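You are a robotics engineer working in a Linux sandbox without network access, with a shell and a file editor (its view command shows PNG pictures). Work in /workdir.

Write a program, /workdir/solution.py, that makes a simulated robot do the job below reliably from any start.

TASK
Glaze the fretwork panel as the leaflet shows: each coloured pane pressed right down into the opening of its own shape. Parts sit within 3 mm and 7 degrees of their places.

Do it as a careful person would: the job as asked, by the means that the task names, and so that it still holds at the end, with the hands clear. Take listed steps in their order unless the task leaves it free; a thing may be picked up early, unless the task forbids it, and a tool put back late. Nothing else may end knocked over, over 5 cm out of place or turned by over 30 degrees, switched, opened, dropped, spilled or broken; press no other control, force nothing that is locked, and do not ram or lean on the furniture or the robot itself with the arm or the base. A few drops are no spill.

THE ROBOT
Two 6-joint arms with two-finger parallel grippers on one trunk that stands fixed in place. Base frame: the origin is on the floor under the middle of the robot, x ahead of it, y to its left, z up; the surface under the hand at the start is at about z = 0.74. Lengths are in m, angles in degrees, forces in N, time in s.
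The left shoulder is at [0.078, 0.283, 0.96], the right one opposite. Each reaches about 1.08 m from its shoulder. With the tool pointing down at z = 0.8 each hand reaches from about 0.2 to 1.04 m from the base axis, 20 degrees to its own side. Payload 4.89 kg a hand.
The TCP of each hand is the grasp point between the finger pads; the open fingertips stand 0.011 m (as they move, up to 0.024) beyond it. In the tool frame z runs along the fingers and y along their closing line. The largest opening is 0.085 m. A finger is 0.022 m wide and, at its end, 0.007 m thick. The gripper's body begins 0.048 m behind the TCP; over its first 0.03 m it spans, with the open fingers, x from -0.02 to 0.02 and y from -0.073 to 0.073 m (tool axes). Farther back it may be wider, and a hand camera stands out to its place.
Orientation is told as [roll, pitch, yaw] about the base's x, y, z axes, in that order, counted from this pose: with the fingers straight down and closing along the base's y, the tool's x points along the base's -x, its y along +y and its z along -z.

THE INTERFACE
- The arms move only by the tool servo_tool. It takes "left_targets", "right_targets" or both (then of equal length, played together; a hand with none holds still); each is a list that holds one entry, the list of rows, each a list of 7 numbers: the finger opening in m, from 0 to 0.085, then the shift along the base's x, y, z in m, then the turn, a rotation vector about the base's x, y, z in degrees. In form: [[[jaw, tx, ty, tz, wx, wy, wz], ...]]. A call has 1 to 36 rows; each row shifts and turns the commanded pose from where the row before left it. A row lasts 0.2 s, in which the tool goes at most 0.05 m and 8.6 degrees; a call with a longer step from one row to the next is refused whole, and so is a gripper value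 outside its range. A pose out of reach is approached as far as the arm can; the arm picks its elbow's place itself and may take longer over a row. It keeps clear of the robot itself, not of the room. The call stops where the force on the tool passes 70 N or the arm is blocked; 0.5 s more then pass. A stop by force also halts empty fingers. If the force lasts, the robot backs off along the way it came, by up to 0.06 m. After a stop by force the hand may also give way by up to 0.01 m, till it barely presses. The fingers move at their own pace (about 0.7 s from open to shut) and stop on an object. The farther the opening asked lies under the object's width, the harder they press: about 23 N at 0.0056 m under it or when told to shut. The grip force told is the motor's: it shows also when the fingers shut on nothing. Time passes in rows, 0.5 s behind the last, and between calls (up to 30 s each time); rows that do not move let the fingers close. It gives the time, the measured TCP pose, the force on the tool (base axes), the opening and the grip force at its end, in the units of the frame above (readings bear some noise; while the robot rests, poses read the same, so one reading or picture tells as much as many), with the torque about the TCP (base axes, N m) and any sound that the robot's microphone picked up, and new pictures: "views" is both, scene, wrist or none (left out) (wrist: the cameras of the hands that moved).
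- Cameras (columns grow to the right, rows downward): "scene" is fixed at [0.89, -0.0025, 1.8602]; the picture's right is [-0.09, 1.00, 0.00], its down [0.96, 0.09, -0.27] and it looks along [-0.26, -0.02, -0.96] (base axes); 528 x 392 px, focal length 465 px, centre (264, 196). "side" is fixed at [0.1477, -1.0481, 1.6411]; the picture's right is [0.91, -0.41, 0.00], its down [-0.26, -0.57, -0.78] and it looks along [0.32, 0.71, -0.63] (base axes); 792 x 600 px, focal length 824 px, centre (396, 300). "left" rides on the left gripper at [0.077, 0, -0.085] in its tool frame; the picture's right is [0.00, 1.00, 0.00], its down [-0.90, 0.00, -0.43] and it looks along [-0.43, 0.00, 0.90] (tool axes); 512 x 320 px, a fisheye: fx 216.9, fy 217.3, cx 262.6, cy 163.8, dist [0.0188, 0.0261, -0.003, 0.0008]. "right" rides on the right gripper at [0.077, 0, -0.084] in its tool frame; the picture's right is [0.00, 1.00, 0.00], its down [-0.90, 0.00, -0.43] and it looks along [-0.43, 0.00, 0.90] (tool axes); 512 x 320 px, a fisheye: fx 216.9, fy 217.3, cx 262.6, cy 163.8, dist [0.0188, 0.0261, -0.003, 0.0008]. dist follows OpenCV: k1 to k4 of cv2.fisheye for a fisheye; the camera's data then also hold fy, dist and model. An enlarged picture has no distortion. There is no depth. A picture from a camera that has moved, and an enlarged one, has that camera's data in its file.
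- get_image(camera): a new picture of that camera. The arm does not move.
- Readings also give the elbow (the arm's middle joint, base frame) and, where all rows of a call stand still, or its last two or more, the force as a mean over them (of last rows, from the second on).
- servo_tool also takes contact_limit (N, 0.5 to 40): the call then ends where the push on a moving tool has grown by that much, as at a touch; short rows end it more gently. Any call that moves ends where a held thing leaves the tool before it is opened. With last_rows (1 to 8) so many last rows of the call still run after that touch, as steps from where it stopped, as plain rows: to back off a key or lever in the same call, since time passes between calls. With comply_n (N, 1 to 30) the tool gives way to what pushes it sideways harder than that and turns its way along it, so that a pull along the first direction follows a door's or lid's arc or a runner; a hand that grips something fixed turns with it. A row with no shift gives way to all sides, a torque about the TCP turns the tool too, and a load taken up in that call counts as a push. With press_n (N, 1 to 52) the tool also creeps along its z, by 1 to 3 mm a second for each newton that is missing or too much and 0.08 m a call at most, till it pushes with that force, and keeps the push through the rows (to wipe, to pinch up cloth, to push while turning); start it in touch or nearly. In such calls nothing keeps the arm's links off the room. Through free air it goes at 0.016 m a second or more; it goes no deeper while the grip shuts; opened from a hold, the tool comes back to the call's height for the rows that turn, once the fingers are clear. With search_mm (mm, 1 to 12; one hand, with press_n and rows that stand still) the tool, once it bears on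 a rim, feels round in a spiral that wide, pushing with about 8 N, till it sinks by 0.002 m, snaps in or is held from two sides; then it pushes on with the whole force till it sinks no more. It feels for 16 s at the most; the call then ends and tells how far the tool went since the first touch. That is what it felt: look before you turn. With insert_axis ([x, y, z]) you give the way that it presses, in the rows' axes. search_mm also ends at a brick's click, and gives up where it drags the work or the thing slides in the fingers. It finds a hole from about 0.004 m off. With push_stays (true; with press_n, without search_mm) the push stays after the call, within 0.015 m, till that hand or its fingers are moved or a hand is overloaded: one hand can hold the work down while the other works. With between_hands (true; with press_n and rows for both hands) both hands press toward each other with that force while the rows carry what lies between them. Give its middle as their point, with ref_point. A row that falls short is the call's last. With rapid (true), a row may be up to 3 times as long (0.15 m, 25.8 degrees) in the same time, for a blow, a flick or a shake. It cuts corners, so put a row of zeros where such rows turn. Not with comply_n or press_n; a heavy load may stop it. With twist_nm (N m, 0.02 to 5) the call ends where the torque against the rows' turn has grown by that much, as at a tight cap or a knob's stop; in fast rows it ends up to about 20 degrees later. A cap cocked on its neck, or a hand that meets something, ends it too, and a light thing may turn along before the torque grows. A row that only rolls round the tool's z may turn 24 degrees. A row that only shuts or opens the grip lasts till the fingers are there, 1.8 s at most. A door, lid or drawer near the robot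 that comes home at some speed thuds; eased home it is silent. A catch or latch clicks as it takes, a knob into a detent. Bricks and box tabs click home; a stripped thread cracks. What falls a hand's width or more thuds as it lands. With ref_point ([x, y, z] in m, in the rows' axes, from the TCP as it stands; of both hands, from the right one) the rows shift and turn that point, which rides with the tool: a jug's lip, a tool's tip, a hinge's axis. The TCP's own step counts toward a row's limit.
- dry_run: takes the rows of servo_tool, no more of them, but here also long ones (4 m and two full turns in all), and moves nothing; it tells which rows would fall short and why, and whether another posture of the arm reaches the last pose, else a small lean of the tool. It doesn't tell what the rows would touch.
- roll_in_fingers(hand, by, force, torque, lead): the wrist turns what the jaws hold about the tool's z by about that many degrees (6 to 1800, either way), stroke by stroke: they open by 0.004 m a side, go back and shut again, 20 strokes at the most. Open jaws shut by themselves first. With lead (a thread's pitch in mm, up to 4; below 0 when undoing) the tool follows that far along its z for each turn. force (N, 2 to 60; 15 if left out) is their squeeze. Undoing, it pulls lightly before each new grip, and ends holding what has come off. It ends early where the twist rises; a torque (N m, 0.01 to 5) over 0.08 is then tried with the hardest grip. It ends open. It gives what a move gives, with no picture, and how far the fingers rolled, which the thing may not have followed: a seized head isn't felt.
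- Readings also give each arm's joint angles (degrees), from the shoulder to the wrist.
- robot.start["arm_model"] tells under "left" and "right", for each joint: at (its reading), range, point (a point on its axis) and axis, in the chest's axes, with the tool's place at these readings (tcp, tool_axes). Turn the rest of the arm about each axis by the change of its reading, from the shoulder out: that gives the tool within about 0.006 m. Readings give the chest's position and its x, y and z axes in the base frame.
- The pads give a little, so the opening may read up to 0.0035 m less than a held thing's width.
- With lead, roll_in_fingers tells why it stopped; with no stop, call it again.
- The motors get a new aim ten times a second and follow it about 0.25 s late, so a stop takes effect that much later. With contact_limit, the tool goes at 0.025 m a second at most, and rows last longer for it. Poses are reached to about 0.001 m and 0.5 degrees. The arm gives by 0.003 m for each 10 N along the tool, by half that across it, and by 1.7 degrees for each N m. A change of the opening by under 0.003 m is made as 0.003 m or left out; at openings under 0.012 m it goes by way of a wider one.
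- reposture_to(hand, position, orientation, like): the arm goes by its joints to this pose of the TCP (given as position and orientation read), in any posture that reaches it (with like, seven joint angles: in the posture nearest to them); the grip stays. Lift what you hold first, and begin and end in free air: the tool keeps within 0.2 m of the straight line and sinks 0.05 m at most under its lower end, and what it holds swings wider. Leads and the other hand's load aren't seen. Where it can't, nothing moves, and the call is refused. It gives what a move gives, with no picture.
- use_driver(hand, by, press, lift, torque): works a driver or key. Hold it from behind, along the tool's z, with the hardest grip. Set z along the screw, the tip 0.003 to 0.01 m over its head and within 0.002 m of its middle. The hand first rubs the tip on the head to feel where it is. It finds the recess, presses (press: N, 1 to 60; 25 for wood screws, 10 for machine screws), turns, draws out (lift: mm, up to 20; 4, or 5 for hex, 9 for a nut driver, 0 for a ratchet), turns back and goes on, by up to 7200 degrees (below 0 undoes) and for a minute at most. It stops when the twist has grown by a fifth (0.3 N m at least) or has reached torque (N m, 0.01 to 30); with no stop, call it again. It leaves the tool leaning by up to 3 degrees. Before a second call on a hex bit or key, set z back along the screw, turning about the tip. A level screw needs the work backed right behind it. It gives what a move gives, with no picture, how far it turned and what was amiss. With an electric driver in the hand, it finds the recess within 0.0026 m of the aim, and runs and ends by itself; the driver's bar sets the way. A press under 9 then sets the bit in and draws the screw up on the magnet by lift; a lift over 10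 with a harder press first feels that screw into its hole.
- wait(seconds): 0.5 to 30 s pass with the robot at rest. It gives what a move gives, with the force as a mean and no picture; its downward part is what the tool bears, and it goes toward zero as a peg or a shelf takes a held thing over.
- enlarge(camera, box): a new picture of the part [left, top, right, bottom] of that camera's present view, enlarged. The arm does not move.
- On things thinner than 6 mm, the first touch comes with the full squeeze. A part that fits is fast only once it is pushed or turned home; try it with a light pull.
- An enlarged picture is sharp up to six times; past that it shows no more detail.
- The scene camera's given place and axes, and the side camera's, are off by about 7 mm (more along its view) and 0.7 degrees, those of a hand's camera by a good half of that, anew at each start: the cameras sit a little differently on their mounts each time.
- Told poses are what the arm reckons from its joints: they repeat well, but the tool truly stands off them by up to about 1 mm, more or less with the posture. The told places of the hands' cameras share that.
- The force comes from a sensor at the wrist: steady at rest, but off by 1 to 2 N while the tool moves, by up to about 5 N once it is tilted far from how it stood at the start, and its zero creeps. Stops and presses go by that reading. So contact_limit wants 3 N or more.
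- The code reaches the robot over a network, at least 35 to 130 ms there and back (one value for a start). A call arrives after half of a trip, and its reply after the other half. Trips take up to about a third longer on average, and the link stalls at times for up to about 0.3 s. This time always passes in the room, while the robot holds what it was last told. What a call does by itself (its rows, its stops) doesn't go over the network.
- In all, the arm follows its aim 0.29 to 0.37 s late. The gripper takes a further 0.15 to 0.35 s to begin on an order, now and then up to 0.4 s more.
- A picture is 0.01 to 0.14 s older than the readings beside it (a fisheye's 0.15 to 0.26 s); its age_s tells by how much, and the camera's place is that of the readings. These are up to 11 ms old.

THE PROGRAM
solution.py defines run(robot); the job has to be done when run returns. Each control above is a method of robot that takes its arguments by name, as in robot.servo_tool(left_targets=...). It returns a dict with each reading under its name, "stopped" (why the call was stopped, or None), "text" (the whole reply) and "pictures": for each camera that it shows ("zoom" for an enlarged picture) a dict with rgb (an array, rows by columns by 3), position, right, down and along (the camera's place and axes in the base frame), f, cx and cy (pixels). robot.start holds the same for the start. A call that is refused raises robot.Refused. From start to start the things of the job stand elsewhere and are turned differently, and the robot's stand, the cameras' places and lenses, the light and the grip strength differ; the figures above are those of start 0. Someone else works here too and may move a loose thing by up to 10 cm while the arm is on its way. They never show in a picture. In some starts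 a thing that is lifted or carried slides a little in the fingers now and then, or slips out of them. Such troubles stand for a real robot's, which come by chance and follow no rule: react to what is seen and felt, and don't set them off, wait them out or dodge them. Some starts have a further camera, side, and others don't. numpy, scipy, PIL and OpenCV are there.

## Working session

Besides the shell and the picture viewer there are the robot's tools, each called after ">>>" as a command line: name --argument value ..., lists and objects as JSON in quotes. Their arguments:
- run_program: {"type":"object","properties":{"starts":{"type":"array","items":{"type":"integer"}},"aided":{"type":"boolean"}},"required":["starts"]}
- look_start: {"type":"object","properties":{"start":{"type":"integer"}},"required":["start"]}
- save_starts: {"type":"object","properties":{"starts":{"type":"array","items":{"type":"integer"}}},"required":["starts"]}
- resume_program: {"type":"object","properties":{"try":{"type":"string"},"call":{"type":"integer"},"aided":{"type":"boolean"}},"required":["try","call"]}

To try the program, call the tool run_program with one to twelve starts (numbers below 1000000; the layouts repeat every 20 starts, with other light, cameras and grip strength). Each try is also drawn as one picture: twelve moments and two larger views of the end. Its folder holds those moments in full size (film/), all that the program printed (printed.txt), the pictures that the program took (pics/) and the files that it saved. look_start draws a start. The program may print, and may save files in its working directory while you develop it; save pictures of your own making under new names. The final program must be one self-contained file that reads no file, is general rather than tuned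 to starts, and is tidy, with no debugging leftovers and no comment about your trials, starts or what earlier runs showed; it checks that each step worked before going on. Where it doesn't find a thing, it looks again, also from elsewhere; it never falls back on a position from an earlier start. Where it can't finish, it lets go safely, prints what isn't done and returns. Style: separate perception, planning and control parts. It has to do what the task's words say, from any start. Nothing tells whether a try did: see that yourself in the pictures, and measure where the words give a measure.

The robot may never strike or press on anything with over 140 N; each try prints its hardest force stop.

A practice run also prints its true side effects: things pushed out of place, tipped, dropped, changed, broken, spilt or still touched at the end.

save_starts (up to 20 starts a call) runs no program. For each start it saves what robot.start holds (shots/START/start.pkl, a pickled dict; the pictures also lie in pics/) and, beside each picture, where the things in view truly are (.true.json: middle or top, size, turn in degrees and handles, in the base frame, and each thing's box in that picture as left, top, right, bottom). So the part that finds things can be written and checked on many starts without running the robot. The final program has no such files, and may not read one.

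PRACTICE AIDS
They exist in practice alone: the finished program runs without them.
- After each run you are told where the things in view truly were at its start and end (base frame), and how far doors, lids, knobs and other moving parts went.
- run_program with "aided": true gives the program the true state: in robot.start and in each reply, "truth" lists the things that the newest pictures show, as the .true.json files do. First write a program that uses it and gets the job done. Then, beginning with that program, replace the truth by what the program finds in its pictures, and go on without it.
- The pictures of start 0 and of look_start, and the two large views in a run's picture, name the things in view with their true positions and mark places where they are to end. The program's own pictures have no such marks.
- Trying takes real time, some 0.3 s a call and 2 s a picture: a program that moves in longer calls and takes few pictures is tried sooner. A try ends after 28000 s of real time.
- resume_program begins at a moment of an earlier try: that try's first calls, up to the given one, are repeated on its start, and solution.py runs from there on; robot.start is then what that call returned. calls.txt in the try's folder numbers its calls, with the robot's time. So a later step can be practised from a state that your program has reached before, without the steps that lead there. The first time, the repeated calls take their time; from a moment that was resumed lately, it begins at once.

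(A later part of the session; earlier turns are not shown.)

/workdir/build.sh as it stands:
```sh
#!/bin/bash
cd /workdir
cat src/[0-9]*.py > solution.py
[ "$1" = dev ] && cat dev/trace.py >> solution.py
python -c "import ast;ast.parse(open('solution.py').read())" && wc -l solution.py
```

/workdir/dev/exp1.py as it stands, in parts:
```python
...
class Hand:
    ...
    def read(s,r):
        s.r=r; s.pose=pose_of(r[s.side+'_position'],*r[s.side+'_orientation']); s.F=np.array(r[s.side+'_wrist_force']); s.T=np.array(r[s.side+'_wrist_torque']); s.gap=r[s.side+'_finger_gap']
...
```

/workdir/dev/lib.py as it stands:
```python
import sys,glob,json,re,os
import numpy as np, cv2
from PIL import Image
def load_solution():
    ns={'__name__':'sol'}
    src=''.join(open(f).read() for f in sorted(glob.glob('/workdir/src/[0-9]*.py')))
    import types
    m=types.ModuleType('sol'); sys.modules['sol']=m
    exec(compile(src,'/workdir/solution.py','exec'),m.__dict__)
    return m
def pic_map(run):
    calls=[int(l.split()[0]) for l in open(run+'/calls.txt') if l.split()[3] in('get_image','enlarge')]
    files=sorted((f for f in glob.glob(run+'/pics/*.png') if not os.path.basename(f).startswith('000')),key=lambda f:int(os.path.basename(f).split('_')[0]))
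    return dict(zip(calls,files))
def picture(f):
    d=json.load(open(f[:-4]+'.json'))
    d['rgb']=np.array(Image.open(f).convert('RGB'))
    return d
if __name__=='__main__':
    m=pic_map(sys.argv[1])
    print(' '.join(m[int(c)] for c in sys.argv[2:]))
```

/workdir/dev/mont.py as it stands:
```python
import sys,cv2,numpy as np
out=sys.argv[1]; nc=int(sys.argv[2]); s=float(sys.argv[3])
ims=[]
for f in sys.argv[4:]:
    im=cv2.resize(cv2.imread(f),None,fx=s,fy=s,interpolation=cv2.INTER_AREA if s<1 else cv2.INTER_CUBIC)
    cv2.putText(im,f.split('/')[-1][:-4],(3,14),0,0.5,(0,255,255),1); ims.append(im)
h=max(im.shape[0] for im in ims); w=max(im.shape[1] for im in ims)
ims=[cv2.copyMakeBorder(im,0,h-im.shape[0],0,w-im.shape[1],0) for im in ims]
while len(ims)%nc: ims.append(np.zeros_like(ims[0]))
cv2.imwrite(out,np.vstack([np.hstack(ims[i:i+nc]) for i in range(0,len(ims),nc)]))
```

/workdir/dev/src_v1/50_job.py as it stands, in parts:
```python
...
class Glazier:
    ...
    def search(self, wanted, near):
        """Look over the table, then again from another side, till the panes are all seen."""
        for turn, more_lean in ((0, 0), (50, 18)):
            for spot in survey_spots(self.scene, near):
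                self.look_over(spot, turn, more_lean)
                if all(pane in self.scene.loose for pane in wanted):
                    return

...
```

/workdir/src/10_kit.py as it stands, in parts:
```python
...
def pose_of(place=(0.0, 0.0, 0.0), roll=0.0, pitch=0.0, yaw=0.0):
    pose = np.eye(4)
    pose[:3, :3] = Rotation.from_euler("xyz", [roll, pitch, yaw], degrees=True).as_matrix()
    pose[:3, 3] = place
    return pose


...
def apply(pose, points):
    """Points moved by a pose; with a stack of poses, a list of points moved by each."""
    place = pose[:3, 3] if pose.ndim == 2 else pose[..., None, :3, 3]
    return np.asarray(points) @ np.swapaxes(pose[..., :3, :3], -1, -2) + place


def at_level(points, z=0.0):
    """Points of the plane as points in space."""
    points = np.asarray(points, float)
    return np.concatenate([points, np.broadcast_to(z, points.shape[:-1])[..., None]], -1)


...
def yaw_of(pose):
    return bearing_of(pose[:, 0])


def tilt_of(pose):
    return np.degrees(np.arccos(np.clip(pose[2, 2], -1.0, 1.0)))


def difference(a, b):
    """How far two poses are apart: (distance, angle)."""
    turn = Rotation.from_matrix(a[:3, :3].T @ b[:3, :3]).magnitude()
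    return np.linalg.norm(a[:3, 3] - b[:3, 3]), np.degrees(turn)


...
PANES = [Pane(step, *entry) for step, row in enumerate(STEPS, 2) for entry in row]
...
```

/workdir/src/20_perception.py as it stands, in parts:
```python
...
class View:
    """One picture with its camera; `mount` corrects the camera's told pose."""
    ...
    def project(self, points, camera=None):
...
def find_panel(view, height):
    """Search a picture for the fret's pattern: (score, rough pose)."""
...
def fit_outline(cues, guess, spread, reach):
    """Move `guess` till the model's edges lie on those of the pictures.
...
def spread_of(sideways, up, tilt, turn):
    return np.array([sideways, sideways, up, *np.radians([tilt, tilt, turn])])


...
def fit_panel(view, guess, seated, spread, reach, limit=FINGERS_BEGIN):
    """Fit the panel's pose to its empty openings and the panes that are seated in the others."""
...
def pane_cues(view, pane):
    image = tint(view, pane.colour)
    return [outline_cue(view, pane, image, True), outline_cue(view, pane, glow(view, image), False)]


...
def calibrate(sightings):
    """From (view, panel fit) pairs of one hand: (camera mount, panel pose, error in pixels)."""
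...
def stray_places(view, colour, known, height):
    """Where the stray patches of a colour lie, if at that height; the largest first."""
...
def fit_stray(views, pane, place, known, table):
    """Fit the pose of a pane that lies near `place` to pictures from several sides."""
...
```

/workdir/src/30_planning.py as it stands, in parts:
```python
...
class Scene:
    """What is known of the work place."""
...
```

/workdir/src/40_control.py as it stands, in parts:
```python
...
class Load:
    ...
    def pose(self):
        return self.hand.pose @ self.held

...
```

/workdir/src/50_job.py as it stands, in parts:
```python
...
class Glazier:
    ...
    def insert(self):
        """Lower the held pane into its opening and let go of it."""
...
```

View /tmp/m1.png

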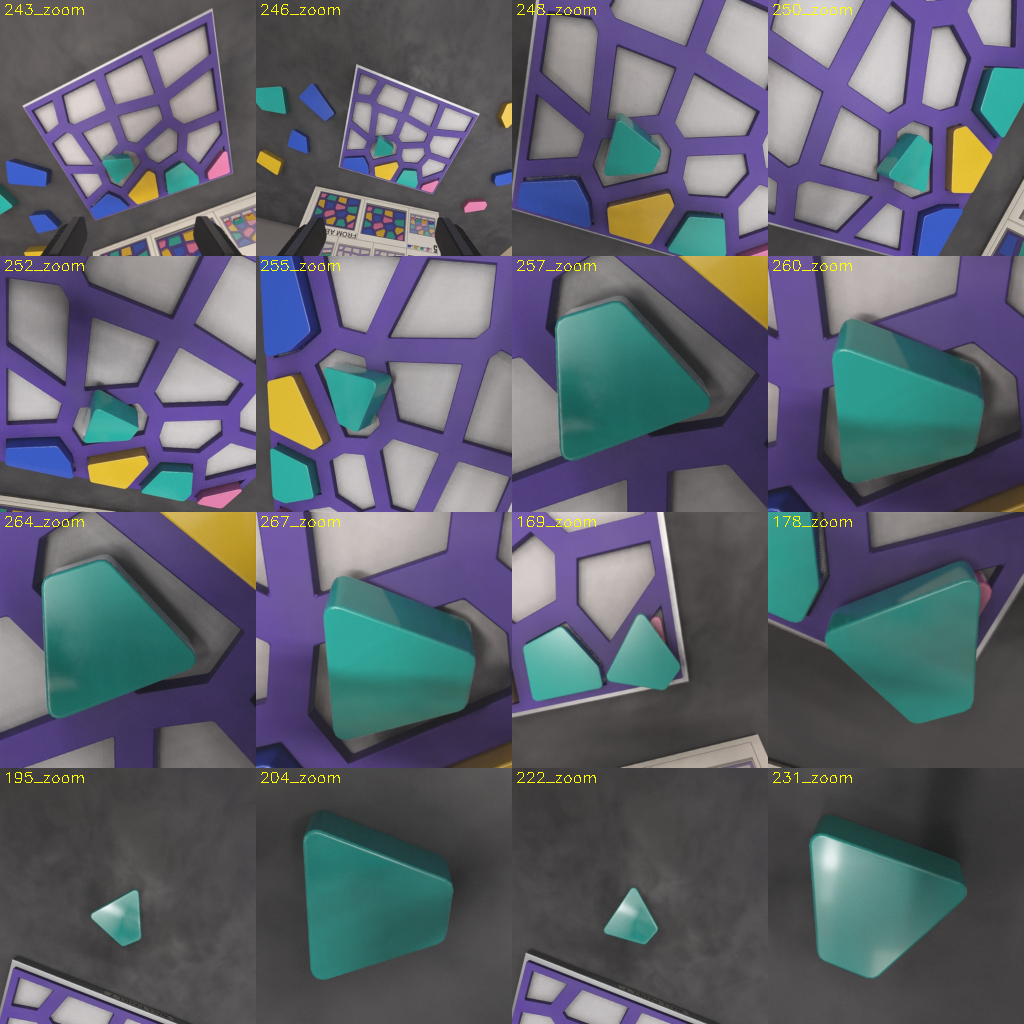

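```bash
cd /workdir && cat > dev/pics.py <<'EOF'
import sys; sys.path.insert(0,'dev')
from lib import *
run=sys.argv[1]; a,b=map(float,sys.argv[2:4])
m=pic_map(run)
t={int(l.split()[0]):float(l.split()[1]) for l in open(run+'/calls.txt')}
o=[]
for c,f in m.items():
    if a<t[c]<b:
        d=json.load(open(f[:-4]+'.json'))
        o.append('%d:%s t%.0f (%.2f %.2f %.2f)'%(c,os.path.basename(f).split('_')[0],t[c],*d['position']))
print(' | '.join(o))
EOF
python dev/pics.py runs/015_start1006 400 900; echo; python dev/pics.py runs/015_start1005 200 400
```

```text
189:225 t410 (0.99 0.07 0.94) | 191:227 t412 (0.94 0.23 0.93) | 198:235 t432 (0.81 -0.12 0.94) | 200:237 t434 (0.90 -0.12 0.94) | 210:248 t453 (0.90 -0.12 0.96) | 213:251 t465 (0.95 0.29 0.93) | 219:258 t476 (0.87 -0.01 0.93) | 221:260 t478 (0.91 -0.09 0.93) | 226:265 t487 (0.87 -0.02 0.94) | 228:267 t489 (0.91 -0.10 0.94) | 233:273 t497 (0.87 -0.02 0.93) | 235:275 t499 (0.92 -0.10 0.93) | 240:280 t508 (0.87 -0.02 0.93) | 242:282 t510 (0.91 -0.10 0.93) | 247:287 t519 (0.87 -0.02 0.93) | 249:290 t521 (0.91 -0.10 0.93) | 254:295 t530 (0.87 -0.02 0.93) | 256:297 t532 (0.91 -0.10 0.94) | 269:311 t562 (0.77 -0.03 1.02) | 272:314 t571 (0.80 0.31 1.15) | 274:316 t574 (0.88 0.31 1.02) | 276:319 t578 (0.81 0.35 0.99) | 278:321 t583 (0.76 0.31 0.96) | 280:323 t587 (0.81 0.27 0.99) | 282:325 t593 (0.95 0.29 0.93) | 288:331 t604 (0.87 -0.01 0.93) | 290:333 t606 (0.91 -0.09 0.93) | 296:340 t615 (0.87 -0.02 0.93) | 298:342 t618 (0.91 -0.10 0.93) | 303:347 t625 (0.87 -0.02 0.94) | 305:349 t628 (0.91 -0.10 0.93) | 310:354 t636 (0.87 -0.02 0.93) | 312:356 t638 (0.91 -0.10 0.93) | 317:362 t647 (0.87 -0.02 0.93) | 319:364 t649 (0.91 -0.10 0.94) | 324:369 t658 (0.87 -0.02 0.93) | 326:371 t660 (0.91 -0.10 0.93) | 339:385 t691 (0.77 -0.03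 1.02) | 342:388 t700 (0.80 0.31 1.15) | 344:390 t702 (0.88 0.31 1.02) | 346:392 t706 (0.81 0.34 0.99) | 348:394 t711 (0.76 0.31 0.96) | 350:396 t716 (0.81 0.27 0.99) | 352:399 t721 (0.95 0.30 0.93) | 358:405 t732 (0.87 -0.01 0.93) | 360:407 t734 (0.90 -0.08 0.93) | 370:417 t754 (0.90 -0.08 0.95) | 372:419 t758 (0.78 0.27 0.91) | 378:426 t768 (0.77 0.02 0.91) | 380:428 t770 (0.80 0.02 0.91) | 390:438 t790 (0.80 0.02 0.93) | 392:440 t793 (0.59 0.17 0.91) | 398:447 t803 (0.83 0.11 0.91) | 400:449 t805 (0.85 0.16 0.91) | 410:459 t825 (0.85 0.16 0.93) | 413:462 t833 (0.64 -0.46 0.91) | 419:469 t844 (0.82 -0.12 0.91) | 421:471 t846 (0.79 -0.19 0.91) | 431:481 t866 (0.79 -0.19 0.93) | 433:483 t868 (0.95 -0.31 0.91) | 439:489 t880 (0.76 -0.06 0.91) | 441:491 t882 (0.74 -0.06 0.91)

102:127 t207 (0.87 -0.12 0.95) | 105:130 t216 (0.81 -0.57 0.93) | 111:137 t231 (0.85 0.01 0.93) | 113:140 t233 (0.91 -0.05 0.93) | 125:154 t261 (0.75 -0.14 1.03) | 127:156 t264 (0.73 -0.06 1.15) | 129:158 t266 (0.80 -0.05 1.01) | 131:160 t270 (0.74 -0.03 0.99) | 133:163 t275 (0.69 -0.08 0.94) | 135:165 t280 (0.77 -0.10 0.99) | 138:169 t292 (0.79 0.04 0.92) | 149:181 t320 (0.75 -0.14 1.03) | 151:183 t323 (0.55 -0.12 1.17) | 153:185 t325 (0.57 -0.11 1.03) | 155:188 t329 (0.49 -0.10 1.00) | 157:190 t334 (0.45 -0.15 0.98) | 159:192 t338 (0.51 -0.17 1.00) | 162:196 t350 (0.54 -0.01 0.89) | 168:202 t361 (0.83 0.02 0.89) | 170:204 t363 (0.80 0.06 0.89) | 180:215 t383 (0.81 0.05 0.91) | 183:219 t393 (0.76 0.02 0.89)
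```

```bash
cd /workdir && P=runs/015_start1006/pics && python dev/mont.py /tmp/m1.png 4 0.5 $P/{251,258,260,265,267,275,297,311,325,331,333,342,399,405,407,417}_zoom.png;  P=runs/015_start1005/pics && python dev/mont.py /tmp/m2.png 4 0.5 $P/{130,137,140,154,158,160,163,165,169,196,202,204}_zoom.png
```

```text
(no output)
```

View /tmp/m1.png

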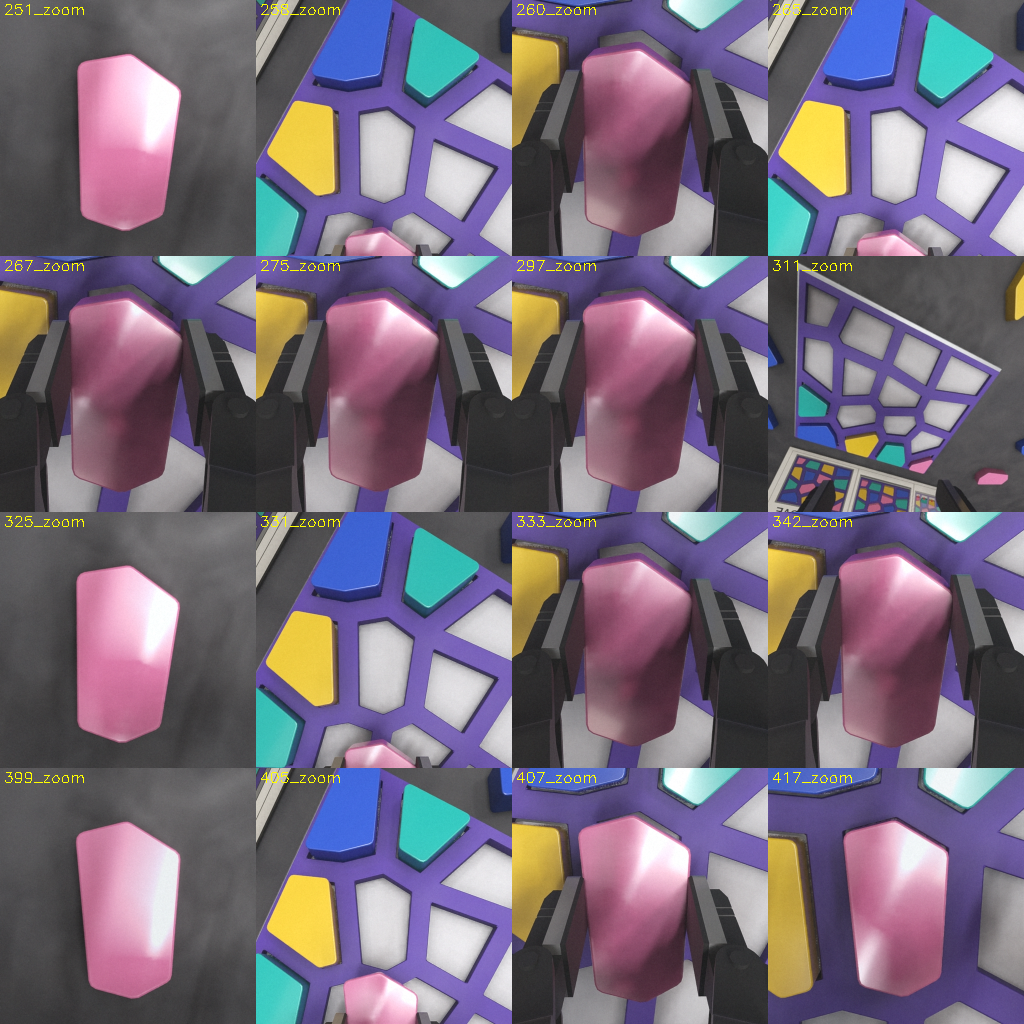

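View /tmp/m2.png

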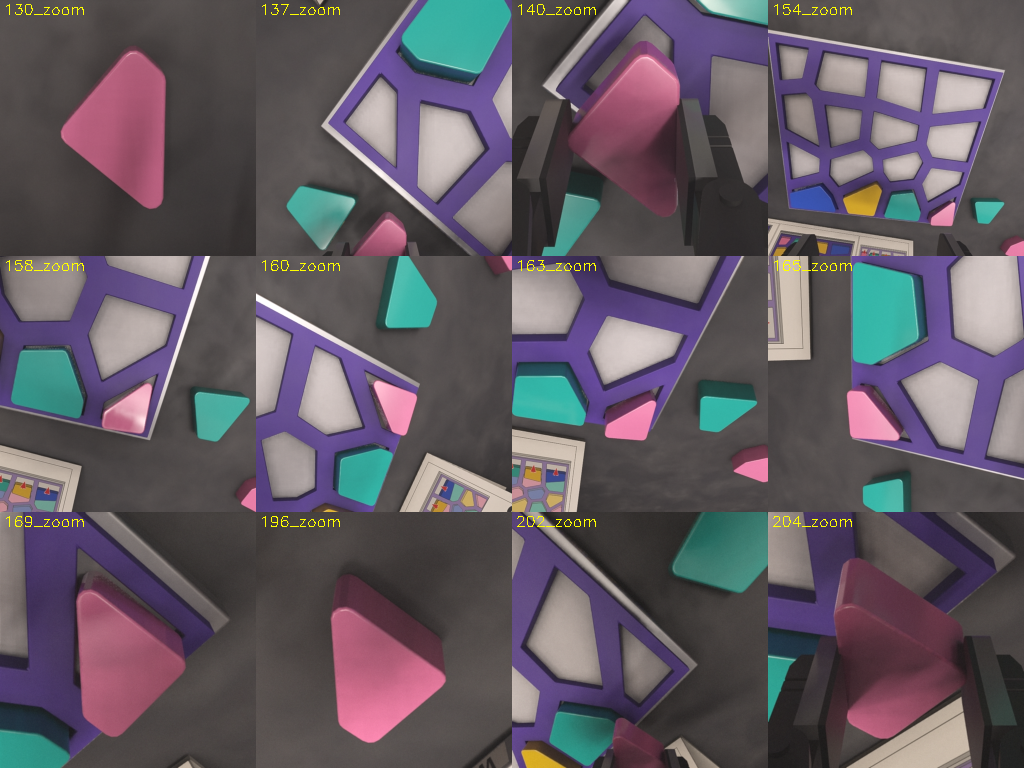

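```bash
cd /workdir && cp solution.py dev/clean_v1.py && ./build.sh dev
```

```text
2037 solution.py
```

>>> run_program --starts '[1006,1005]'

```text
start 1006: the program ran to its end; ended at 1078 s after 543 calls; force stops 0; side effects: none; picture: runs/016_start1006/film.png
truly, at the start (base frame, m): fretwork panel middle [0.856, -0.003, 0.752], turned -92.0 degrees; blue pane middle [0.825, -0.214, 0.75], turned -148.0 degrees; yellow pane middle [1.022, -0.281, 0.75], turned -78.0 degrees; teal pane middle [0.695, -0.283, 0.75], turned -120.0 degrees; pink pane middle [0.715, 0.363, 0.75], turned -70.0 degrees; teal pane middle [0.841, -0.323, 0.75], turned -89.0 degrees; pink pane middle [0.737, 0.456, 0.75], turned -66.0 degrees; blue pane middle [0.946, -0.218, 0.75], turned -4.0 degrees; yellow pane middle [0.692, -0.397, 0.75], turned -108.0 degrees; yellow pane middle [0.661, 0.127, 0.75], turned -74.0 degrees; blue pane middle [0.831, 0.329, 0.75], turned -55.0 degrees; pink pane middle [0.942, 0.321, 0.75], turned -104.0 degrees; teal pane middle [0.947, 0.215, 0.75], turned -145.0 degrees; pink pane middle [0.93, -0.37, 0.75], turned -26.0 degrees; teal pane middle [0.87, 0.433, 0.75], turned -102.0 degrees; yellow pane middle [0.828, 0.221, 0.75], turned -129.0 degrees
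truly, at the end (base frame, m): fretwork panel middle [0.856, -0.003, 0.752], turned -92.0 degrees; blue pane middle [0.776, 0.1, 0.766], turned -92.0 degrees; yellow pane middle [0.774, 0.019, 0.766], turned -91.0 degrees; teal pane middle [0.768, -0.06, 0.766], turned -92.0 degrees; pink pane middle [0.762, -0.119, 0.766], turned -92.0 degrees; teal pane middle [0.831, 0.1, 0.766], turned -92.0 degrees; pink pane middle [0.83, 0.016, 0.766], turned -92.0 degrees; blue pane middle [0.832, -0.058, 0.766], turned -92.0 degrees; yellow pane middle [0.825, -0.117, 0.766], turned -92.0 degrees; yellow pane middle [0.903, 0.102, 0.766], turned -91.0 degrees; blue pane middle [0.878, 0.033, 0.766], turned -92.0 degrees; pink pane middle [0.888, -0.047, 0.766], turned -93.0 degrees; teal pane middle [0.886, -0.118, 0.766], turned -92.0 degrees; pink pane middle [0.946, 0.111, 0.766], turned -92.0 degrees; teal pane middle [0.938, 0.044, 0.766], turned -92.0 degrees; yellow pane middle [0.934, -0.027, 0.766], turned -92.0 degrees
The pink pane of step 3: it has slid too far in the fingers.
The yellow pane of step 4: stopped in row 5 (right hand): the held thing left the tool; the commanded pose is now the measured one.
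The teal pane of step 4: stopped in row 4 (right hand): the held thing left the tool; the commanded pose is now the measured one.
The yellow pane of step 5: stopped in row 8 (right hand): the held thing left the tool; the commanded pose is now the measured one.
All panes are pressed into their openings.

start 1005: the program ran to its end; ended at 1162 s after 583 calls; force stops 0; side effects: none; picture: runs/016_start1005/film.png
truly, at the start (base frame, m): fretwork panel middle [0.788, -0.139, 0.752], turned -86.0 degrees; blue pane middle [0.776, -0.389, 0.75], turned -159.0 degrees; yellow pane middle [0.884, -0.454, 0.75], turned -86.0 degrees; teal pane middle [0.512, -0.357, 0.75], turned 164.0 degrees; pink pane middle [0.667, 0.217, 0.75], turned -104.0 degrees; teal pane middle [0.783, -0.488, 0.75], turned -74.0 degrees; pink pane middle [0.75, 0.309, 0.75], turned 63.0 degrees; blue pane middle [0.869, -0.347, 0.75], turned -10.0 degrees; yellow pane middle [0.648, -0.533, 0.75], turned -147.0 degrees; yellow pane middle [0.627, 0.111, 0.75], turned -92.0 degrees; blue pane middle [0.819, 0.2, 0.75], turned -53.0 degrees; pink pane middle [0.931, 0.184, 0.75], turned -133.0 degrees; teal pane middle [0.858, 0.07, 0.75], turned -170.0 degrees; pink pane middle [0.827, -0.608, 0.75], turned 63.0 degrees; teal pane middle [0.844, 0.291, 0.75], turned -113.0 degrees; yellow pane middle [0.767, 0.081, 0.75], turned -118.0 degrees
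truly, at the end (base frame, m): fretwork panel middle [0.788, -0.139, 0.752], turned -86.0 degrees; blue pane middle [0.698, -0.043, 0.766], turned -86.0 degrees; yellow pane middle [0.704, -0.125, 0.766], turned -86.0 degrees; teal pane middle [0.706, -0.204, 0.766], turned -86.0 degrees; pink pane middle [0.707, -0.262, 0.766], turned -86.0 degrees; teal pane middle [0.753, -0.038, 0.766], turned -86.0 degrees; pink pane middle [0.761, -0.123, 0.766], turned -86.0 degrees; blue pane middle [0.769, -0.195, 0.766], turned -86.0 degrees; yellow pane middle [0.768, -0.255, 0.766], turned -86.0 degrees; yellow pane middle [0.825, -0.03, 0.766], turned -86.0 degrees; blue pane middle [0.806, -0.1, 0.766], turned -86.0 degrees; pink pane middle [0.825, -0.178, 0.766], turned -86.0 degrees; teal pane middle [0.83, -0.251, 0.766], turned -86.0 degrees; pink pane middle [0.865, -0.015, 0.766], turned -86.0 degrees; teal pane middle [0.866, -0.083, 0.766], turned -86.0 degrees; yellow pane middle [0.867, -0.154, 0.766], turned -86.0 degrees
The pink pane of step 2: the fingers found its top 5 mm over its place.
The pink pane of step 3: it won't go into its opening.
The pink pane of step 3: it won't go into its opening.
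All panes are pressed into their openings.
```

```bash
cd /workdir && awk '/advance.*#5/{p=1} /advance.*#6/{p=0} p' runs/016_start1005/trace.txt | cut -c1-230 | head -75
```

```text
  advance pink pane of step 3 #5
    plan_transfer ('left', 'w 0.0417 jaw 0.0577 cost 2.1', '(0.0092 0.0031 0.0137 y-148.6 t22.0)', False)
  pick
      call 217 r rows 19 cl None t 466.7 [0.4197, -0.5487, 1.0785] [0.4, -0.2, -20.4] F [0.3, -0.2, -0.2] gap 0.0852
      call 218 l rows 20 cl None t 471.5 [0.9314, 0.1958, 0.8248] [-0.1, 22.1, 77.0] F [0.4, 0.8, 0.6] gap 0.0852
      call 219 enlarge {'camera': 'left', 'box': [219, 121, 308, 244]}
    fit_lying_pane share 1.00 n 194 (0.9284 0.1837 0.7604 y-133.3 t0.0) moved [ 1.  -0.9  0.7] 0.7 0.0
      call 220 l rows 4 cl None t 473.1 [0.9261, 0.1859, 0.8023] [0.3, 22.2, 78.4] F [0.3, 0.8, 1.1] gap 0.0583
      call 221 l rows 9 cl 5 t 475.7 [0.9245, 0.1744, 0.7738] [-0.2, 21.7, 78.1] F [0.8, 0.6, 1.1] gap 0.0583
      call 222 l rows 5 cl None t 478.0 [0.9245, 0.1746, 0.7739] [-0.1, 21.7, 78.2] F [1.0, 0.7, 1.4] gap 0.0413
      call 223 l rows 5 cl None t 479.7 [0.9246, 0.1747, 0.8275] [-0.2, 21.7, 78.1] F [0.1, 0.9, 0.2] gap 0.0413
  insert
      call 224 l rows 12 cl None t 482.9 [0.7779, -0.1156, 0.8276] [-0.1, 21.8, 124.9] F [0.1, 1.5, 0.8] gap 0.0413
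      call 225 enlarge {'camera': 'left', 'box': [157, 29, 367, 159]}
    fit_panel share 0.94 n 512 (0.7885 -0.1388 0.7637 y-86.0 t0.0) moved [0.9 0.2 1. ] 0.3 0.0
      call 226 l rows 6 cl None t 485.1 [0.828, -0.188, 0.8266] [0.1, 21.8, 125.9] F [0.8, 1.5, 0.3] gap 0.0413
      call 227 enlarge {'camera': 'left', 'box': [206, 153, 320, 300]}
    fit_held_pane share 0.91 n 176 (0.8223 -0.1771 0.8104 y-85.6 t1.5) moved [-2.  -1.5 -2.7] 0.1 1.4
      call 228 l rows 3 cl None t 486.6 [0.8288, -0.1916, 0.8173] [-0.7, 20.4, 125.1] F [0.4, 1.8, 0.4] gap 0.0413
      call 229 l rows 21 cl 10 t 490.0 [0.829, -0.191, 0.7972] [-0.5, 20.3, 125.2] F [-0.8, 2.4, 1.9] gap 0.0413 stopped in row 14 (left hand): the force on the tool changed by as much as was asked; the commanded pose now l
      call 230 l rows 4 cl None t 491.6 [0.829, -0.1916, 0.8293] [-0.5, 20.4, 125.2] F [0.2, 1.3, -0.7] gap 0.0413
      call 231 l rows 6 cl None t 493.5 [0.7777, -0.1167, 0.8295] [-0.4, 20.3, 125.7] F [0.7, 0.3, 0.6] gap 0.0413
      call 232 enlarge {'camera': 'left', 'box': [158, 29, 367, 159]}
    fit_panel share 0.94 n 521 (0.7886 -0.1389 0.7641 y-86.0 t0.0) moved [0.1 0.1 1.4] -0.0 0.0
      call 233 l rows 6 cl None t 495.7 [0.8298, -0.1918, 0.8301] [-0.7, 20.5, 125.1] F [0.7, 1.7, 0.4] gap 0.0413
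      call 234 enlarge {'camera': 'left', 'box': [207, 156, 319, 299]}
    fit_held_pane share 0.90 n 175 (0.8241 -0.1801 0.8140 y-86.2 t0.2) moved [-0.3  0.  -0.2] -0.0 0.0
      call 235 l rows 3 cl None t 497.2 [0.83, -0.1918, 0.8171] [-0.7, 20.5, 125.1] F [0.4, 0.9, 0.6] gap 0.0413
      call 236 l rows 21 cl 10 t 500.6 [0.8295, -0.1913, 0.798] [-0.4, 20.3, 125.6] F [-0.5, 2.1, 2.3] gap 0.0413 stopped in row 14 (left hand): the force on the tool changed by as much as was asked; the commanded pose now l
      call 237 l rows 4 cl None t 502.2 [0.8296, -0.1914, 0.8294] [-0.4, 20.3, 125.5] F [0.5, 1.2, 0.1] gap 0.0413
      call 238 l rows 6 cl None t 504.1 [0.7786, -0.1172, 0.8301] [-0.4, 20.3, 125.5] F [0.0, 0.6, 0.0] gap 0.0413
      call 239 enlarge {'camera': 'left', 'box': [158, 29, 367, 159]}
    fit_panel share 0.94 n 522 (0.7886 -0.1389 0.7640 y-86.0 t0.0) moved [ 0.  -0.   1.4] 0.0 0.0
      call 240 l rows 6 cl None t 506.3 [0.8312, -0.1913, 0.829] [-0.6, 20.5, 125.5] F [0.8, 1.7, 0.2] gap 0.0413
      call 241 enlarge {'camera': 'left', 'box': [207, 156, 318, 299]}
    fit_held_pane share 0.90 n 175 (0.8255 -0.1797 0.8129 y-85.8 t0.1) moved [0.1 0.  0.1] -0.0 0.0
      call 242 l rows 3 cl None t 507.9 [0.8314, -0.1915, 0.8174] [-0.6, 20.5, 125.0] F [0.6, 1.2, 1.0] gap 0.0413
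      call 243 l rows 21 cl 10 t 511.3 [0.8323, -0.192, 0.7984] [-0.6, 20.5, 125.5] F [0.2, 1.6, 3.2] gap 0.0413 stopped in row 15 (left hand): the force on the tool changed by as much as was asked; the commanded pose now l
      call 244 l rows 4 cl None t 512.9 [0.8313, -0.1918, 0.8292] [-0.6, 20.5, 125.5] F [0.6, 1.0, -0.1] gap 0.0413
      call 245 l rows 6 cl None t 514.8 [0.7783, -0.1175, 0.8298] [-0.7, 20.1, 125.4] F [0.1, 0.2, -0.2] gap 0.0413
      call 246 enlarge {'camera': 'left', 'box': [159, 28, 367, 159]}
    fit_panel share 0.93 n 515 (0.7888 -0.1391 0.7641 y-86.0 t0.0) moved [0.2 0.3 1.4] -0.0 0.0
      call 247 l rows 6 cl None t 517.0 [0.8277, -0.1907, 0.8302] [-0.5, 20.6, 125.1] F [1.3, 1.7, 0.3] gap 0.0413
      call 248 enlarge {'camera': 'left', 'box': [207, 156, 318, 299]}
    fit_held_pane share 0.88 n 171 (0.8223 -0.1792 0.8139 y-86.1 t0.2) moved [ 0.2  0.3 -0.2] 0.1 0.0
      call 249 l rows 3 cl None t 518.5 [0.8278, -0.1916, 0.8167] [-0.5, 20.6, 125.1] F [0.7, 1.2, 1.0] gap 0.0413
      call 250 l rows 21 cl 10 t 522.2 [0.8281, -0.1905, 0.7953] [-0.9, 20.2, 125.3] F [-1.0, 4.5, 0.3] gap 0.0413 stopped in row 16 (left hand): the force on the tool changed by as much as was asked; the commanded pose now l
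      call 251 l rows 4 cl None t 523.8 [0.8274, -0.1921, 0.8313] [-0.7, 20.4, 125.4] F [0.3, 0.8, -0.1] gap 0.0413
      call 252 l rows 6 cl None t 525.7 [0.7787, -0.117, 0.83] [-0.7, 20.4, 125.4] F [0.8, 0.6, 0.3] gap 0.0413
      call 253 enlarge {'camera': 'left', 'box': [158, 29, 367, 159]}
    fit_panel share 0.94 n 514 (0.7886 -0.1389 0.7642 y-86.0 t0.0) moved [-0.2 -0.2  1.5] 0.0 0.0
      call 254 l rows 6 cl None t 527.9 [0.8292, -0.1892, 0.8298] [-0.7, 20.4, 124.9] F [-0.2, 1.1, 0.6] gap 0.0413
      call 255 enlarge {'camera': 'left', 'box': [207, 156, 318, 298]}
    fit_held_pane share 0.90 n 175 (0.8235 -0.1779 0.8136 y-86.3 t0.1) moved [ 0.2 -0.3  0. ] -0.0 0.0
      call 256 l rows 3 cl None t 529.4 [0.8292, -0.189, 0.8169] [-0.3, 20.1, 125.5] F [0.5, 1.1, 0.6] gap 0.0413
      call 257 l rows 21 cl 10 t 533.0 [0.8293, -0.1894, 0.7969] [-0.8, 20.8, 125.3] F [-0.3, 1.3, 2.0] gap 0.0413 stopped in row 15 (left hand): the force on the tool changed by as much as was asked; the commanded pose now l
      call 258 l rows 4 cl None t 534.5 [0.8293, -0.1893, 0.8299] [-0.4, 20.4, 125.4] F [0.8, 0.9, 0.2] gap 0.0413
      call 259 l rows 6 cl None t 536.4 [0.7784, -0.1174, 0.8298] [-0.5, 20.5, 124.9] F [0.3, 0.4, 0.0] gap 0.0413
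      call 260 enlarge {'camera': 'left', 'box': [158, 29, 367, 159]}
    fit_panel share 0.94 n 518 (0.7884 -0.1390 0.7641 y-86.0 t0.0) moved [ 0.1 -0.2  1.5] -0.0 0.0
      call 261 l rows 6 cl None t 538.7 [0.8291, -0.193, 0.8295] [-0.8, 20.6, 125.4] F [0.4, 1.4, 0.5] gap 0.0413
      call 262 enlarge {'camera': 'left', 'box': [208, 156, 319, 298]}
    fit_held_pane share 0.89 n 173 (0.8237 -0.1815 0.8133 y-85.7 t0.3) moved [-0.2  0.3  0. ] 0.0 0.0
      call 263 l rows 3 cl None t 540.2 [0.8297, -0.193, 0.8174] [-0.6, 20.4, 125.1] F [0.7, 1.3, 0.7] gap 0.0413
      call 264 l rows 21 cl 10 t 543.6 [0.83, -0.1933, 0.7988] [-0.6, 20.5, 125.1] F [0.4, 0.9, 2.8] gap 0.0413 stopped in row 15 (left hand): the force on the tool changed by as much as was asked; the commanded pose now l
      call 265 l rows 4 cl None t 545.2 [0.8295, -0.1932, 0.8294] [-0.4, 20.6, 125.2] F [1.1, 0.8, -0.4] gap 0.0413
  SETBACK in insert it won't go into its opening
  SETBACK in advance it won't go into its opening
  recover
      call 266 l rows 4 cl None t 546.7 [0.8294, -0.1932, 0.8293] [-0.4, 20.6, 125.2] F [1.1, 0.8, -0.2] gap 0.0413
      call 267 l rows 2 cl None t 547.8 [0.8297, -0.1931, 0.8301] [-0.4, 20.6, 125.2] F [0.5, 0.3, -0.1] gap 0.0413
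  lay_down
      call 268 l rows 12 cl None t 551.0 [0.9236, 0.1715, 0.8304] [-0.8, 20.2, 77.9] F [-0.3, 0.0, 0.7] gap 0.0413
      call 269 l rows 28 cl 5 t 556.0 [0.9234, 0.1711, 0.7748] [-0.7, 20.2, 77.9] F [0.3, 0.4, 2.0] gap 0.0413 stopped in row 22 (left hand): the force on the tool changed by as much as was asked; the commanded pose now l
      call 270 l rows 5 cl None t 558.1 [0.9234, 0.1712, 0.7748] [-0.7, 20.3, 77.9] F [0.7, 0.6, 1.5] gap 0.0511
```

```bash
cd /workdir && awk '/advance.*#3/{p=1} /advance.*#4/{p=0} p' runs/016_start1005/trace.txt | cut -c1-230 | head -36
```

```text
  advance pink pane of step 2 #3
    plan_transfer ('right', 'w 0.0339 jaw 0.0499 cost 0.6', '(-0.0052 0.0012 0.0144 y-139.7 t12.0)', False)
  pick
      call 103 l rows 21 cl None t 212.0 [0.419, 0.5499, 1.0798] [0.1, 0.1, 20.0] F [-0.1, 0.7, 0.2] gap 0.0852
      call 104 r rows 15 cl None t 215.8 [0.8205, -0.6256, 0.8272] [-0.1, 12.0, -75.7] F [0.1, 0.1, 0.5] gap 0.0847
      call 105 enlarge {'camera': 'right', 'box': [222, 112, 302, 213]}
    fit_lying_pane share 0.95 n 129 (0.8216 -0.6085 0.7595 y63.5 t0.0) moved [ 1.2  0.2 -0.2] -0.5 0.0
      call 106 r rows 4 cl None t 217.4 [0.8199, -0.6179, 0.8034] [-0.1, 12.0, -76.2] F [0.7, 0.0, 0.2] gap 0.0499
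      call 107 r rows 9 cl 5 t 220.0 [0.819, -0.6127, 0.774] [-0.1, 12.0, -76.2] F [1.0, 0.1, 0.3] gap 0.0499
      call 108 r rows 5 cl None t 222.3 [0.8191, -0.6128, 0.7742] [-0.1, 12.0, -76.2] F [0.8, 0.2, 1.0] gap 0.0336
      call 109 r rows 5 cl None t 224.0 [0.8191, -0.6124, 0.8282] [-0.1, 12.0, -76.2] F [0.7, 0.3, -0.4] gap 0.0336
  insert
      call 110 r rows 30 cl None t 230.8 [0.8079, 0.049, 0.8284] [-0.2, 12.0, 134.3] F [0.1, -0.2, 0.2] gap 0.0336
      call 111 enlarge {'camera': 'right', 'box': [159, 24, 363, 157]}
    fit_panel share 0.97 n 300 (0.7885 -0.1382 0.7626 y-86.2 t0.0) moved [-0.7  0.1 -0.1] -0.2 0.0
      call 112 r rows 6 cl None t 232.9 [0.8694, -0.0072, 0.8281] [0.0, 12.0, 134.3] F [0.1, 0.1, 0.0] gap 0.0336
      call 113 enlarge {'camera': 'right', 'box': [210, 136, 311, 260]}
    fit_held_pane share 0.79 n 108 (0.8639 -0.0080 0.8050 y-86.5 t2.2) moved [-4.6 -5.2 -8.3] -0.5 2.3
      call 114 r rows 3 cl None t 234.4 [0.8753, -0.0109, 0.8236] [2.3, 12.4, 134.8] F [0.0, 0.0, 0.4] gap 0.0336
      call 115 r rows 21 cl 10 t 238.5 [0.8754, -0.0104, 0.7986] [2.0, 12.5, 135.2] F [0.1, -0.2, 1.8] gap 0.0336 stopped in row 18 (right hand): the force on the tool changed by as much as was asked; the commanded pose now 
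      call 116 r rows 5 cl None t 240.5 [0.8753, -0.0104, 0.7983] [2.0, 12.5, 135.2] F [0.2, -0.4, 0.4] gap 0.0391
      call 117 r rows 5 cl None t 242.2 [0.8754, -0.0103, 0.8429] [2.0, 12.5, 135.2] F [0.0, 0.1, 0.5] gap 0.0391
  press pink pane of step 2 #3
      call 118 r rows 5 cl None t 244.5 [0.8754, -0.0101, 0.8431] [2.2, 12.7, 135.3] F [0.2, -0.1, 0.4] gap 0.0
      call 119 r rows 4 cl None t 246.1 [0.8726, -0.0146, 0.8111] [2.3, 12.7, 135.3] F [0.4, 0.3, 0.6] gap 0.0
      call 120 r rows 22 cl 32 t 249.4 [0.8726, -0.0143, 0.8066] [2.2, 12.6, 135.3] F [-0.9, -0.8, 4.3] gap 0.0 stopped in row 14 (right hand): the force on the tool changed by as much as was asked; the commanded pose now 
    touch right 5.3
      call 121 r rows 2 cl None t 250.5 [0.8729, -0.0144, 0.8249] [2.2, 12.7, 135.3] F [0.6, -0.1, 0.4] gap 0.0
      call 122 r rows 6 cl None t 252.5 [0.8728, -0.0143, 0.8498] [2.2, 12.8, 135.3] F [0.2, -0.1, 0.1] gap 0.0847
  SETBACK in press the fingers found its top 5 mm over its place
  SETBACK in advance the fingers found its top 5 mm over its place
  recover
      call 123 r rows 4 cl None t 254.0 [0.8728, -0.0142, 0.89] [2.1, 12.8, 135.3] F [0.0, -0.3, 0.2] gap 0.0847
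  advance pink pane of step 2 #3
  locate pink pane of step 2 #3
  view_panel
```

```bash
cd /workdir && python - <<'EOF'
import re,glob,numpy as np
n=0
for f in sorted(glob.glob('runs/01[1-6]*/trace.txt')):
    L=open(f).read().split('\n'); pane=None; first=False
    for i,l in enumerate(L):
        w=l.split()
        if not w: continue
        if w[0]=='advance': pane=w[-1]
        if w[0]=='plan_transfer' and w[1]!='None': lean=re.findall(r't(\d+\.\d)\)',l)[0]
        if w[0]=='insert': first=True
        if w[0]=='fit_held_pane':
            mv=np.array([float(x) for x in re.search(r'\[(.*?)\]',l).group(1).split()]); yaw,tilt=map(float,w[-2:])
            n+=first
            nxt=[x for x in L[i+1:i+8] if 'cl 10' in x]
            j=L.index(nxt[0],i) if nxt else None
            ok = j and 'rows 5' in L[j+1] and 'press' in ''.join(L[j+1:j+4])
            if first and (np.abs(mv).max()>1.5 or tilt>1 or not ok): print(f.split('/')[1],pane,'lean',lean,'sh',w[2],mv,yaw,tilt,'OK' if ok else 'fail')
            first=False
print(n)
EOF
```

```text
013_start106 #13 lean 0.0 sh 0.98 [-1.6 -0.6 -0.3] 0.2 0.2 OK
013_start107 #8 lean 0.0 sh 0.78 [ 1.4  0.2 -2.5] 0.2 0.2 OK
013_start107 #15 lean 0.0 sh 1.00 [ 0.6 -1.7 -1.6] -0.0 4.9 OK
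013_start119 #2 lean 12.0 sh 0.94 [-0.5 -0.9 -1.1] 0.6 0.0 fail
013_start119 #4 lean 32.0 sh 0.92 [ 0.1 -4.  -1.5] 1.5 0.0 OK
013_start119 #5 lean 12.0 sh 0.84 [-0.4 -1.6 -3.5] 0.3 1.1 OK
014_start110 #2 lean 0.0 sh 0.97 [-1.8  0.5 -1.1] -0.2 3.4 OK
014_start110 #6 lean 0.0 sh 0.94 [ 2.4 -3.4 -1.3] -0.1 0.0 OK
014_start110 #8 lean 0.0 sh 0.85 [ 0.3 -0.9 -2.4] 0.0 0.2 OK
014_start110 #9 lean 0.0 sh 0.86 [-2.  -0.8 -0.3] -0.9 0.1 OK
014_start112 #11 lean 0.0 sh 0.98 [-0.   0.6 -0.6] 0.6 2.1 OK
016_start1005 #3 lean 12.0 sh 0.79 [-4.6 -5.2 -8.3] -0.5 2.3 OK
016_start1005 #5 lean 22.0 sh 0.91 [-2.  -1.5 -2.7] 0.1 1.4 fail
016_start1005 #5 lean 22.0 sh 0.91 [-2.6 -1.2 -3.2] 0.3 0.9 fail
016_start1006 #5 lean 22.0 sh 0.91 [-3.2 -1.4 -3.5] 0.1 1.8 fail
016_start1006 #5 lean 22.0 sh 0.93 [-3.8 -0.5 -3.1] 1.2 1.8 fail
016_start1006 #8 lean 0.0 sh 0.92 [-0.3 -1.4 -2. ] -0.1 0.2 OK
016_start1006 #10 lean 0.0 sh 0.87 [-0.1  4.5 -1.7] -0.2 0.1 OK
164
```

```bash
cd /workdir && cat > dev/replay_tilt.py <<'EOF'
import sys; sys.path.insert(0,'dev')
from lib import *
S=load_solution()
run='runs/015_start1003'; m=pic_map(run)
sight=[]
for c in (8,10,12,14):
    v=S.View(picture(m[c])); g=S.find_panel(v,0.763)[1]
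    sight.append((v,S.fit_panel(v,g,[],S.spread_of(0.01,0.01,2,3),6e-3)))
mount,panel,err=S.calibrate(sight); panel=S.pose_of((*panel[:2,3],0.763),yaw=S.yaw_of(panel))
sc=S.Scene(panel); sc.seated=S.PANES[:4]
pane=S.PANES[4]
V=lambda c:S.View(picture(m[c]),mount)
views=[V(c) for c in (210,212,214,216)]
place=S.stray_places(V(208),'teal',sc.known,0.77); print(np.round(place,3))
p=min(place,key=lambda p:np.linalg.norm(p-panel[:3,3]))
fit=S.fit_stray(views,pane,p,sc.known,0.74)
show=lambda T:'%s yaw %.1f tilt %.1f'%(np.round(T[:3,3],4),S.yaw_of(T),S.tilt_of(T))
print(fit.share,show(fit.pose))
for sp in [(1.5e-3,1.5e-3,1,1),(1e-3,1e-3,0.2,0.2),(0.5e-3,0.5e-3,0.2,0.2)]:
  for c in (218,221,224,227):
    f=S.fit_outline(S.pane_cues(V(c),pane),fit.pose,S.spread_of(*sp),4e-3)
    print(sp,c,'%.2f'%f.share,show(f.pose),np.round(np.array(S.difference(f.pose,fit.pose))*(1000,1),1))
f=S.fit_outline(sum([S.pane_cues(v,pane) for v in views+[V(218),V(221)]],[]),fit.pose,S.spread_of(3e-3,3e-3,5,5),4e-3)
print('joint',f.share,show(f.pose))
ims=[]
for c in (210,212,214,216,218,221):
    v=V(c); im=np.uint8(np.clip(v.rgb,0,255)).copy()
    for z,col in((0,(255,0,0)),(-0.02,(255,255,0))):
        px=v.project(S.apply(fit.pose,S.at_level(pane.outline,z)))
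        for q in px[::2]: cv2.circle(im,tuple(np.int32(q)),1,col,-1)
    cx,cy=np.int32(v.project(fit.pose[:3,3])); r=110 if c<218 else 250
    im=np.pad(im,((300,300),(300,300),(0,0)))[cy+300-r:cy+300+r,cx+300-r:cx+300+r]
    ims.append(cv2.resize(im,(330,330)))
Image.fromarray(np.vstack([np.hstack(ims[:3]),np.hstack(ims[3:])])).save('/tmp/m1.png')
EOF
python dev/replay_tilt.py; python dev/pics.py runs/015_start1000 470 600
```

```text
[[ 0.768 -0.292  0.77 ]
 [ 0.788 -0.026  0.77 ]
 [ 1.082  0.104  0.77 ]
 [ 1.083 -0.08   0.77 ]
 [ 1.014  0.112  0.77 ]
 [ 1.013 -0.055  0.77 ]
 [ 1.057 -0.16   0.77 ]
 [ 0.987 -0.125  0.77 ]
 [ 0.99   0.026  0.77 ]
 [ 1.057  0.008  0.77 ]
 [ 1.277 -0.106  0.77 ]
 [ 1.03   0.225  0.77 ]
 [ 0.985  0.168  0.77 ]
 [ 0.992  0.226  0.77 ]
 [ 1.018  0.162  0.77 ]]
0.841820987654321 [ 0.7901 -0.0259  0.7802] yaw -86.3 tilt 17.6
(0.0015, 0.0015, 1, 1) 218 0.85 [ 0.7876 -0.0277  0.777 ] yaw -85.9 tilt 21.2 [4.4 3.8]
(0.0015, 0.0015, 1, 1) 221 0.98 [ 0.7912 -0.0217  0.7786] yaw -86.3 tilt 16.9 [4.6 0.7]
(0.0015, 0.0015, 1, 1) 224 0.86 [ 0.7875 -0.0278  0.7773] yaw -86.0 tilt 21.0 [4.3 3.6]
(0.0015, 0.0015, 1, 1) 227 0.97 [ 0.7912 -0.0216  0.7788] yaw -86.3 tilt 16.8 [4.6 0.7]
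(0.001, 0.001, 0.2, 0.2) 218 0.74 [ 0.7881 -0.0274  0.7781] yaw -86.3 tilt 17.5 [3.3 0.1]
(0.001, 0.001, 0.2, 0.2) 221 0.98 [ 0.7911 -0.0217  0.7788] yaw -86.3 tilt 17.3 [4.6 0.3]
(0.001, 0.001, 0.2, 0.2) 224 0.75 [ 0.788  -0.0276  0.7782] yaw -86.3 tilt 17.5 [3.4 0.1]
(0.001, 0.001, 0.2, 0.2) 227 0.98 [ 0.7912 -0.0216  0.779 ] yaw -86.3 tilt 17.3 [4.6 0.3]
(0.0005, 0.0005, 0.2, 0.2) 218 0.74 [ 0.7883 -0.0272  0.7786] yaw -86.3 tilt 17.4 [2.8 0.2]
(0.0005, 0.0005, 0.2, 0.2) 221 0.98 [ 0.7911 -0.0217  0.7789] yaw -86.3 tilt 17.3 [4.6 0.3]
(0.0005, 0.0005, 0.2, 0.2) 224 0.74 [ 0.7882 -0.0274  0.7787] yaw -86.3 tilt 17.4 [2.9 0.2]
(0.0005, 0.0005, 0.2, 0.2) 227 0.98 [ 0.7912 -0.0216  0.7791] yaw -86.3 tilt 17.3 [4.6 0.3]
joint 0.5210905349794238 [ 0.7898 -0.026   0.7806] yaw -86.1 tilt 17.7
235:275 t474 (0.72 -0.03 0.91) | 237:277 t476 (0.69 -0.04 0.91) | 247:288 t496 (0.69 -0.03 0.93) | 250:291 t505 (0.76 0.42 0.91) | 258:300 t525 (0.71 -0.06 1.03) | 261:303 t533 (0.63 0.42 1.17) | 263:305 t536 (0.69 0.39 0.91) | 269:312 t551 (0.72 -0.03 0.91) | 271:314 t553 (0.79 -0.03 0.91) | 281:324 t573 (0.79 -0.03 0.93) | 284:328 t583 (0.64 -0.41 0.90) | 290:334 t595 (0.66 0.05 0.90) | 292:336 t596 (0.66 0.02 0.90)
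```

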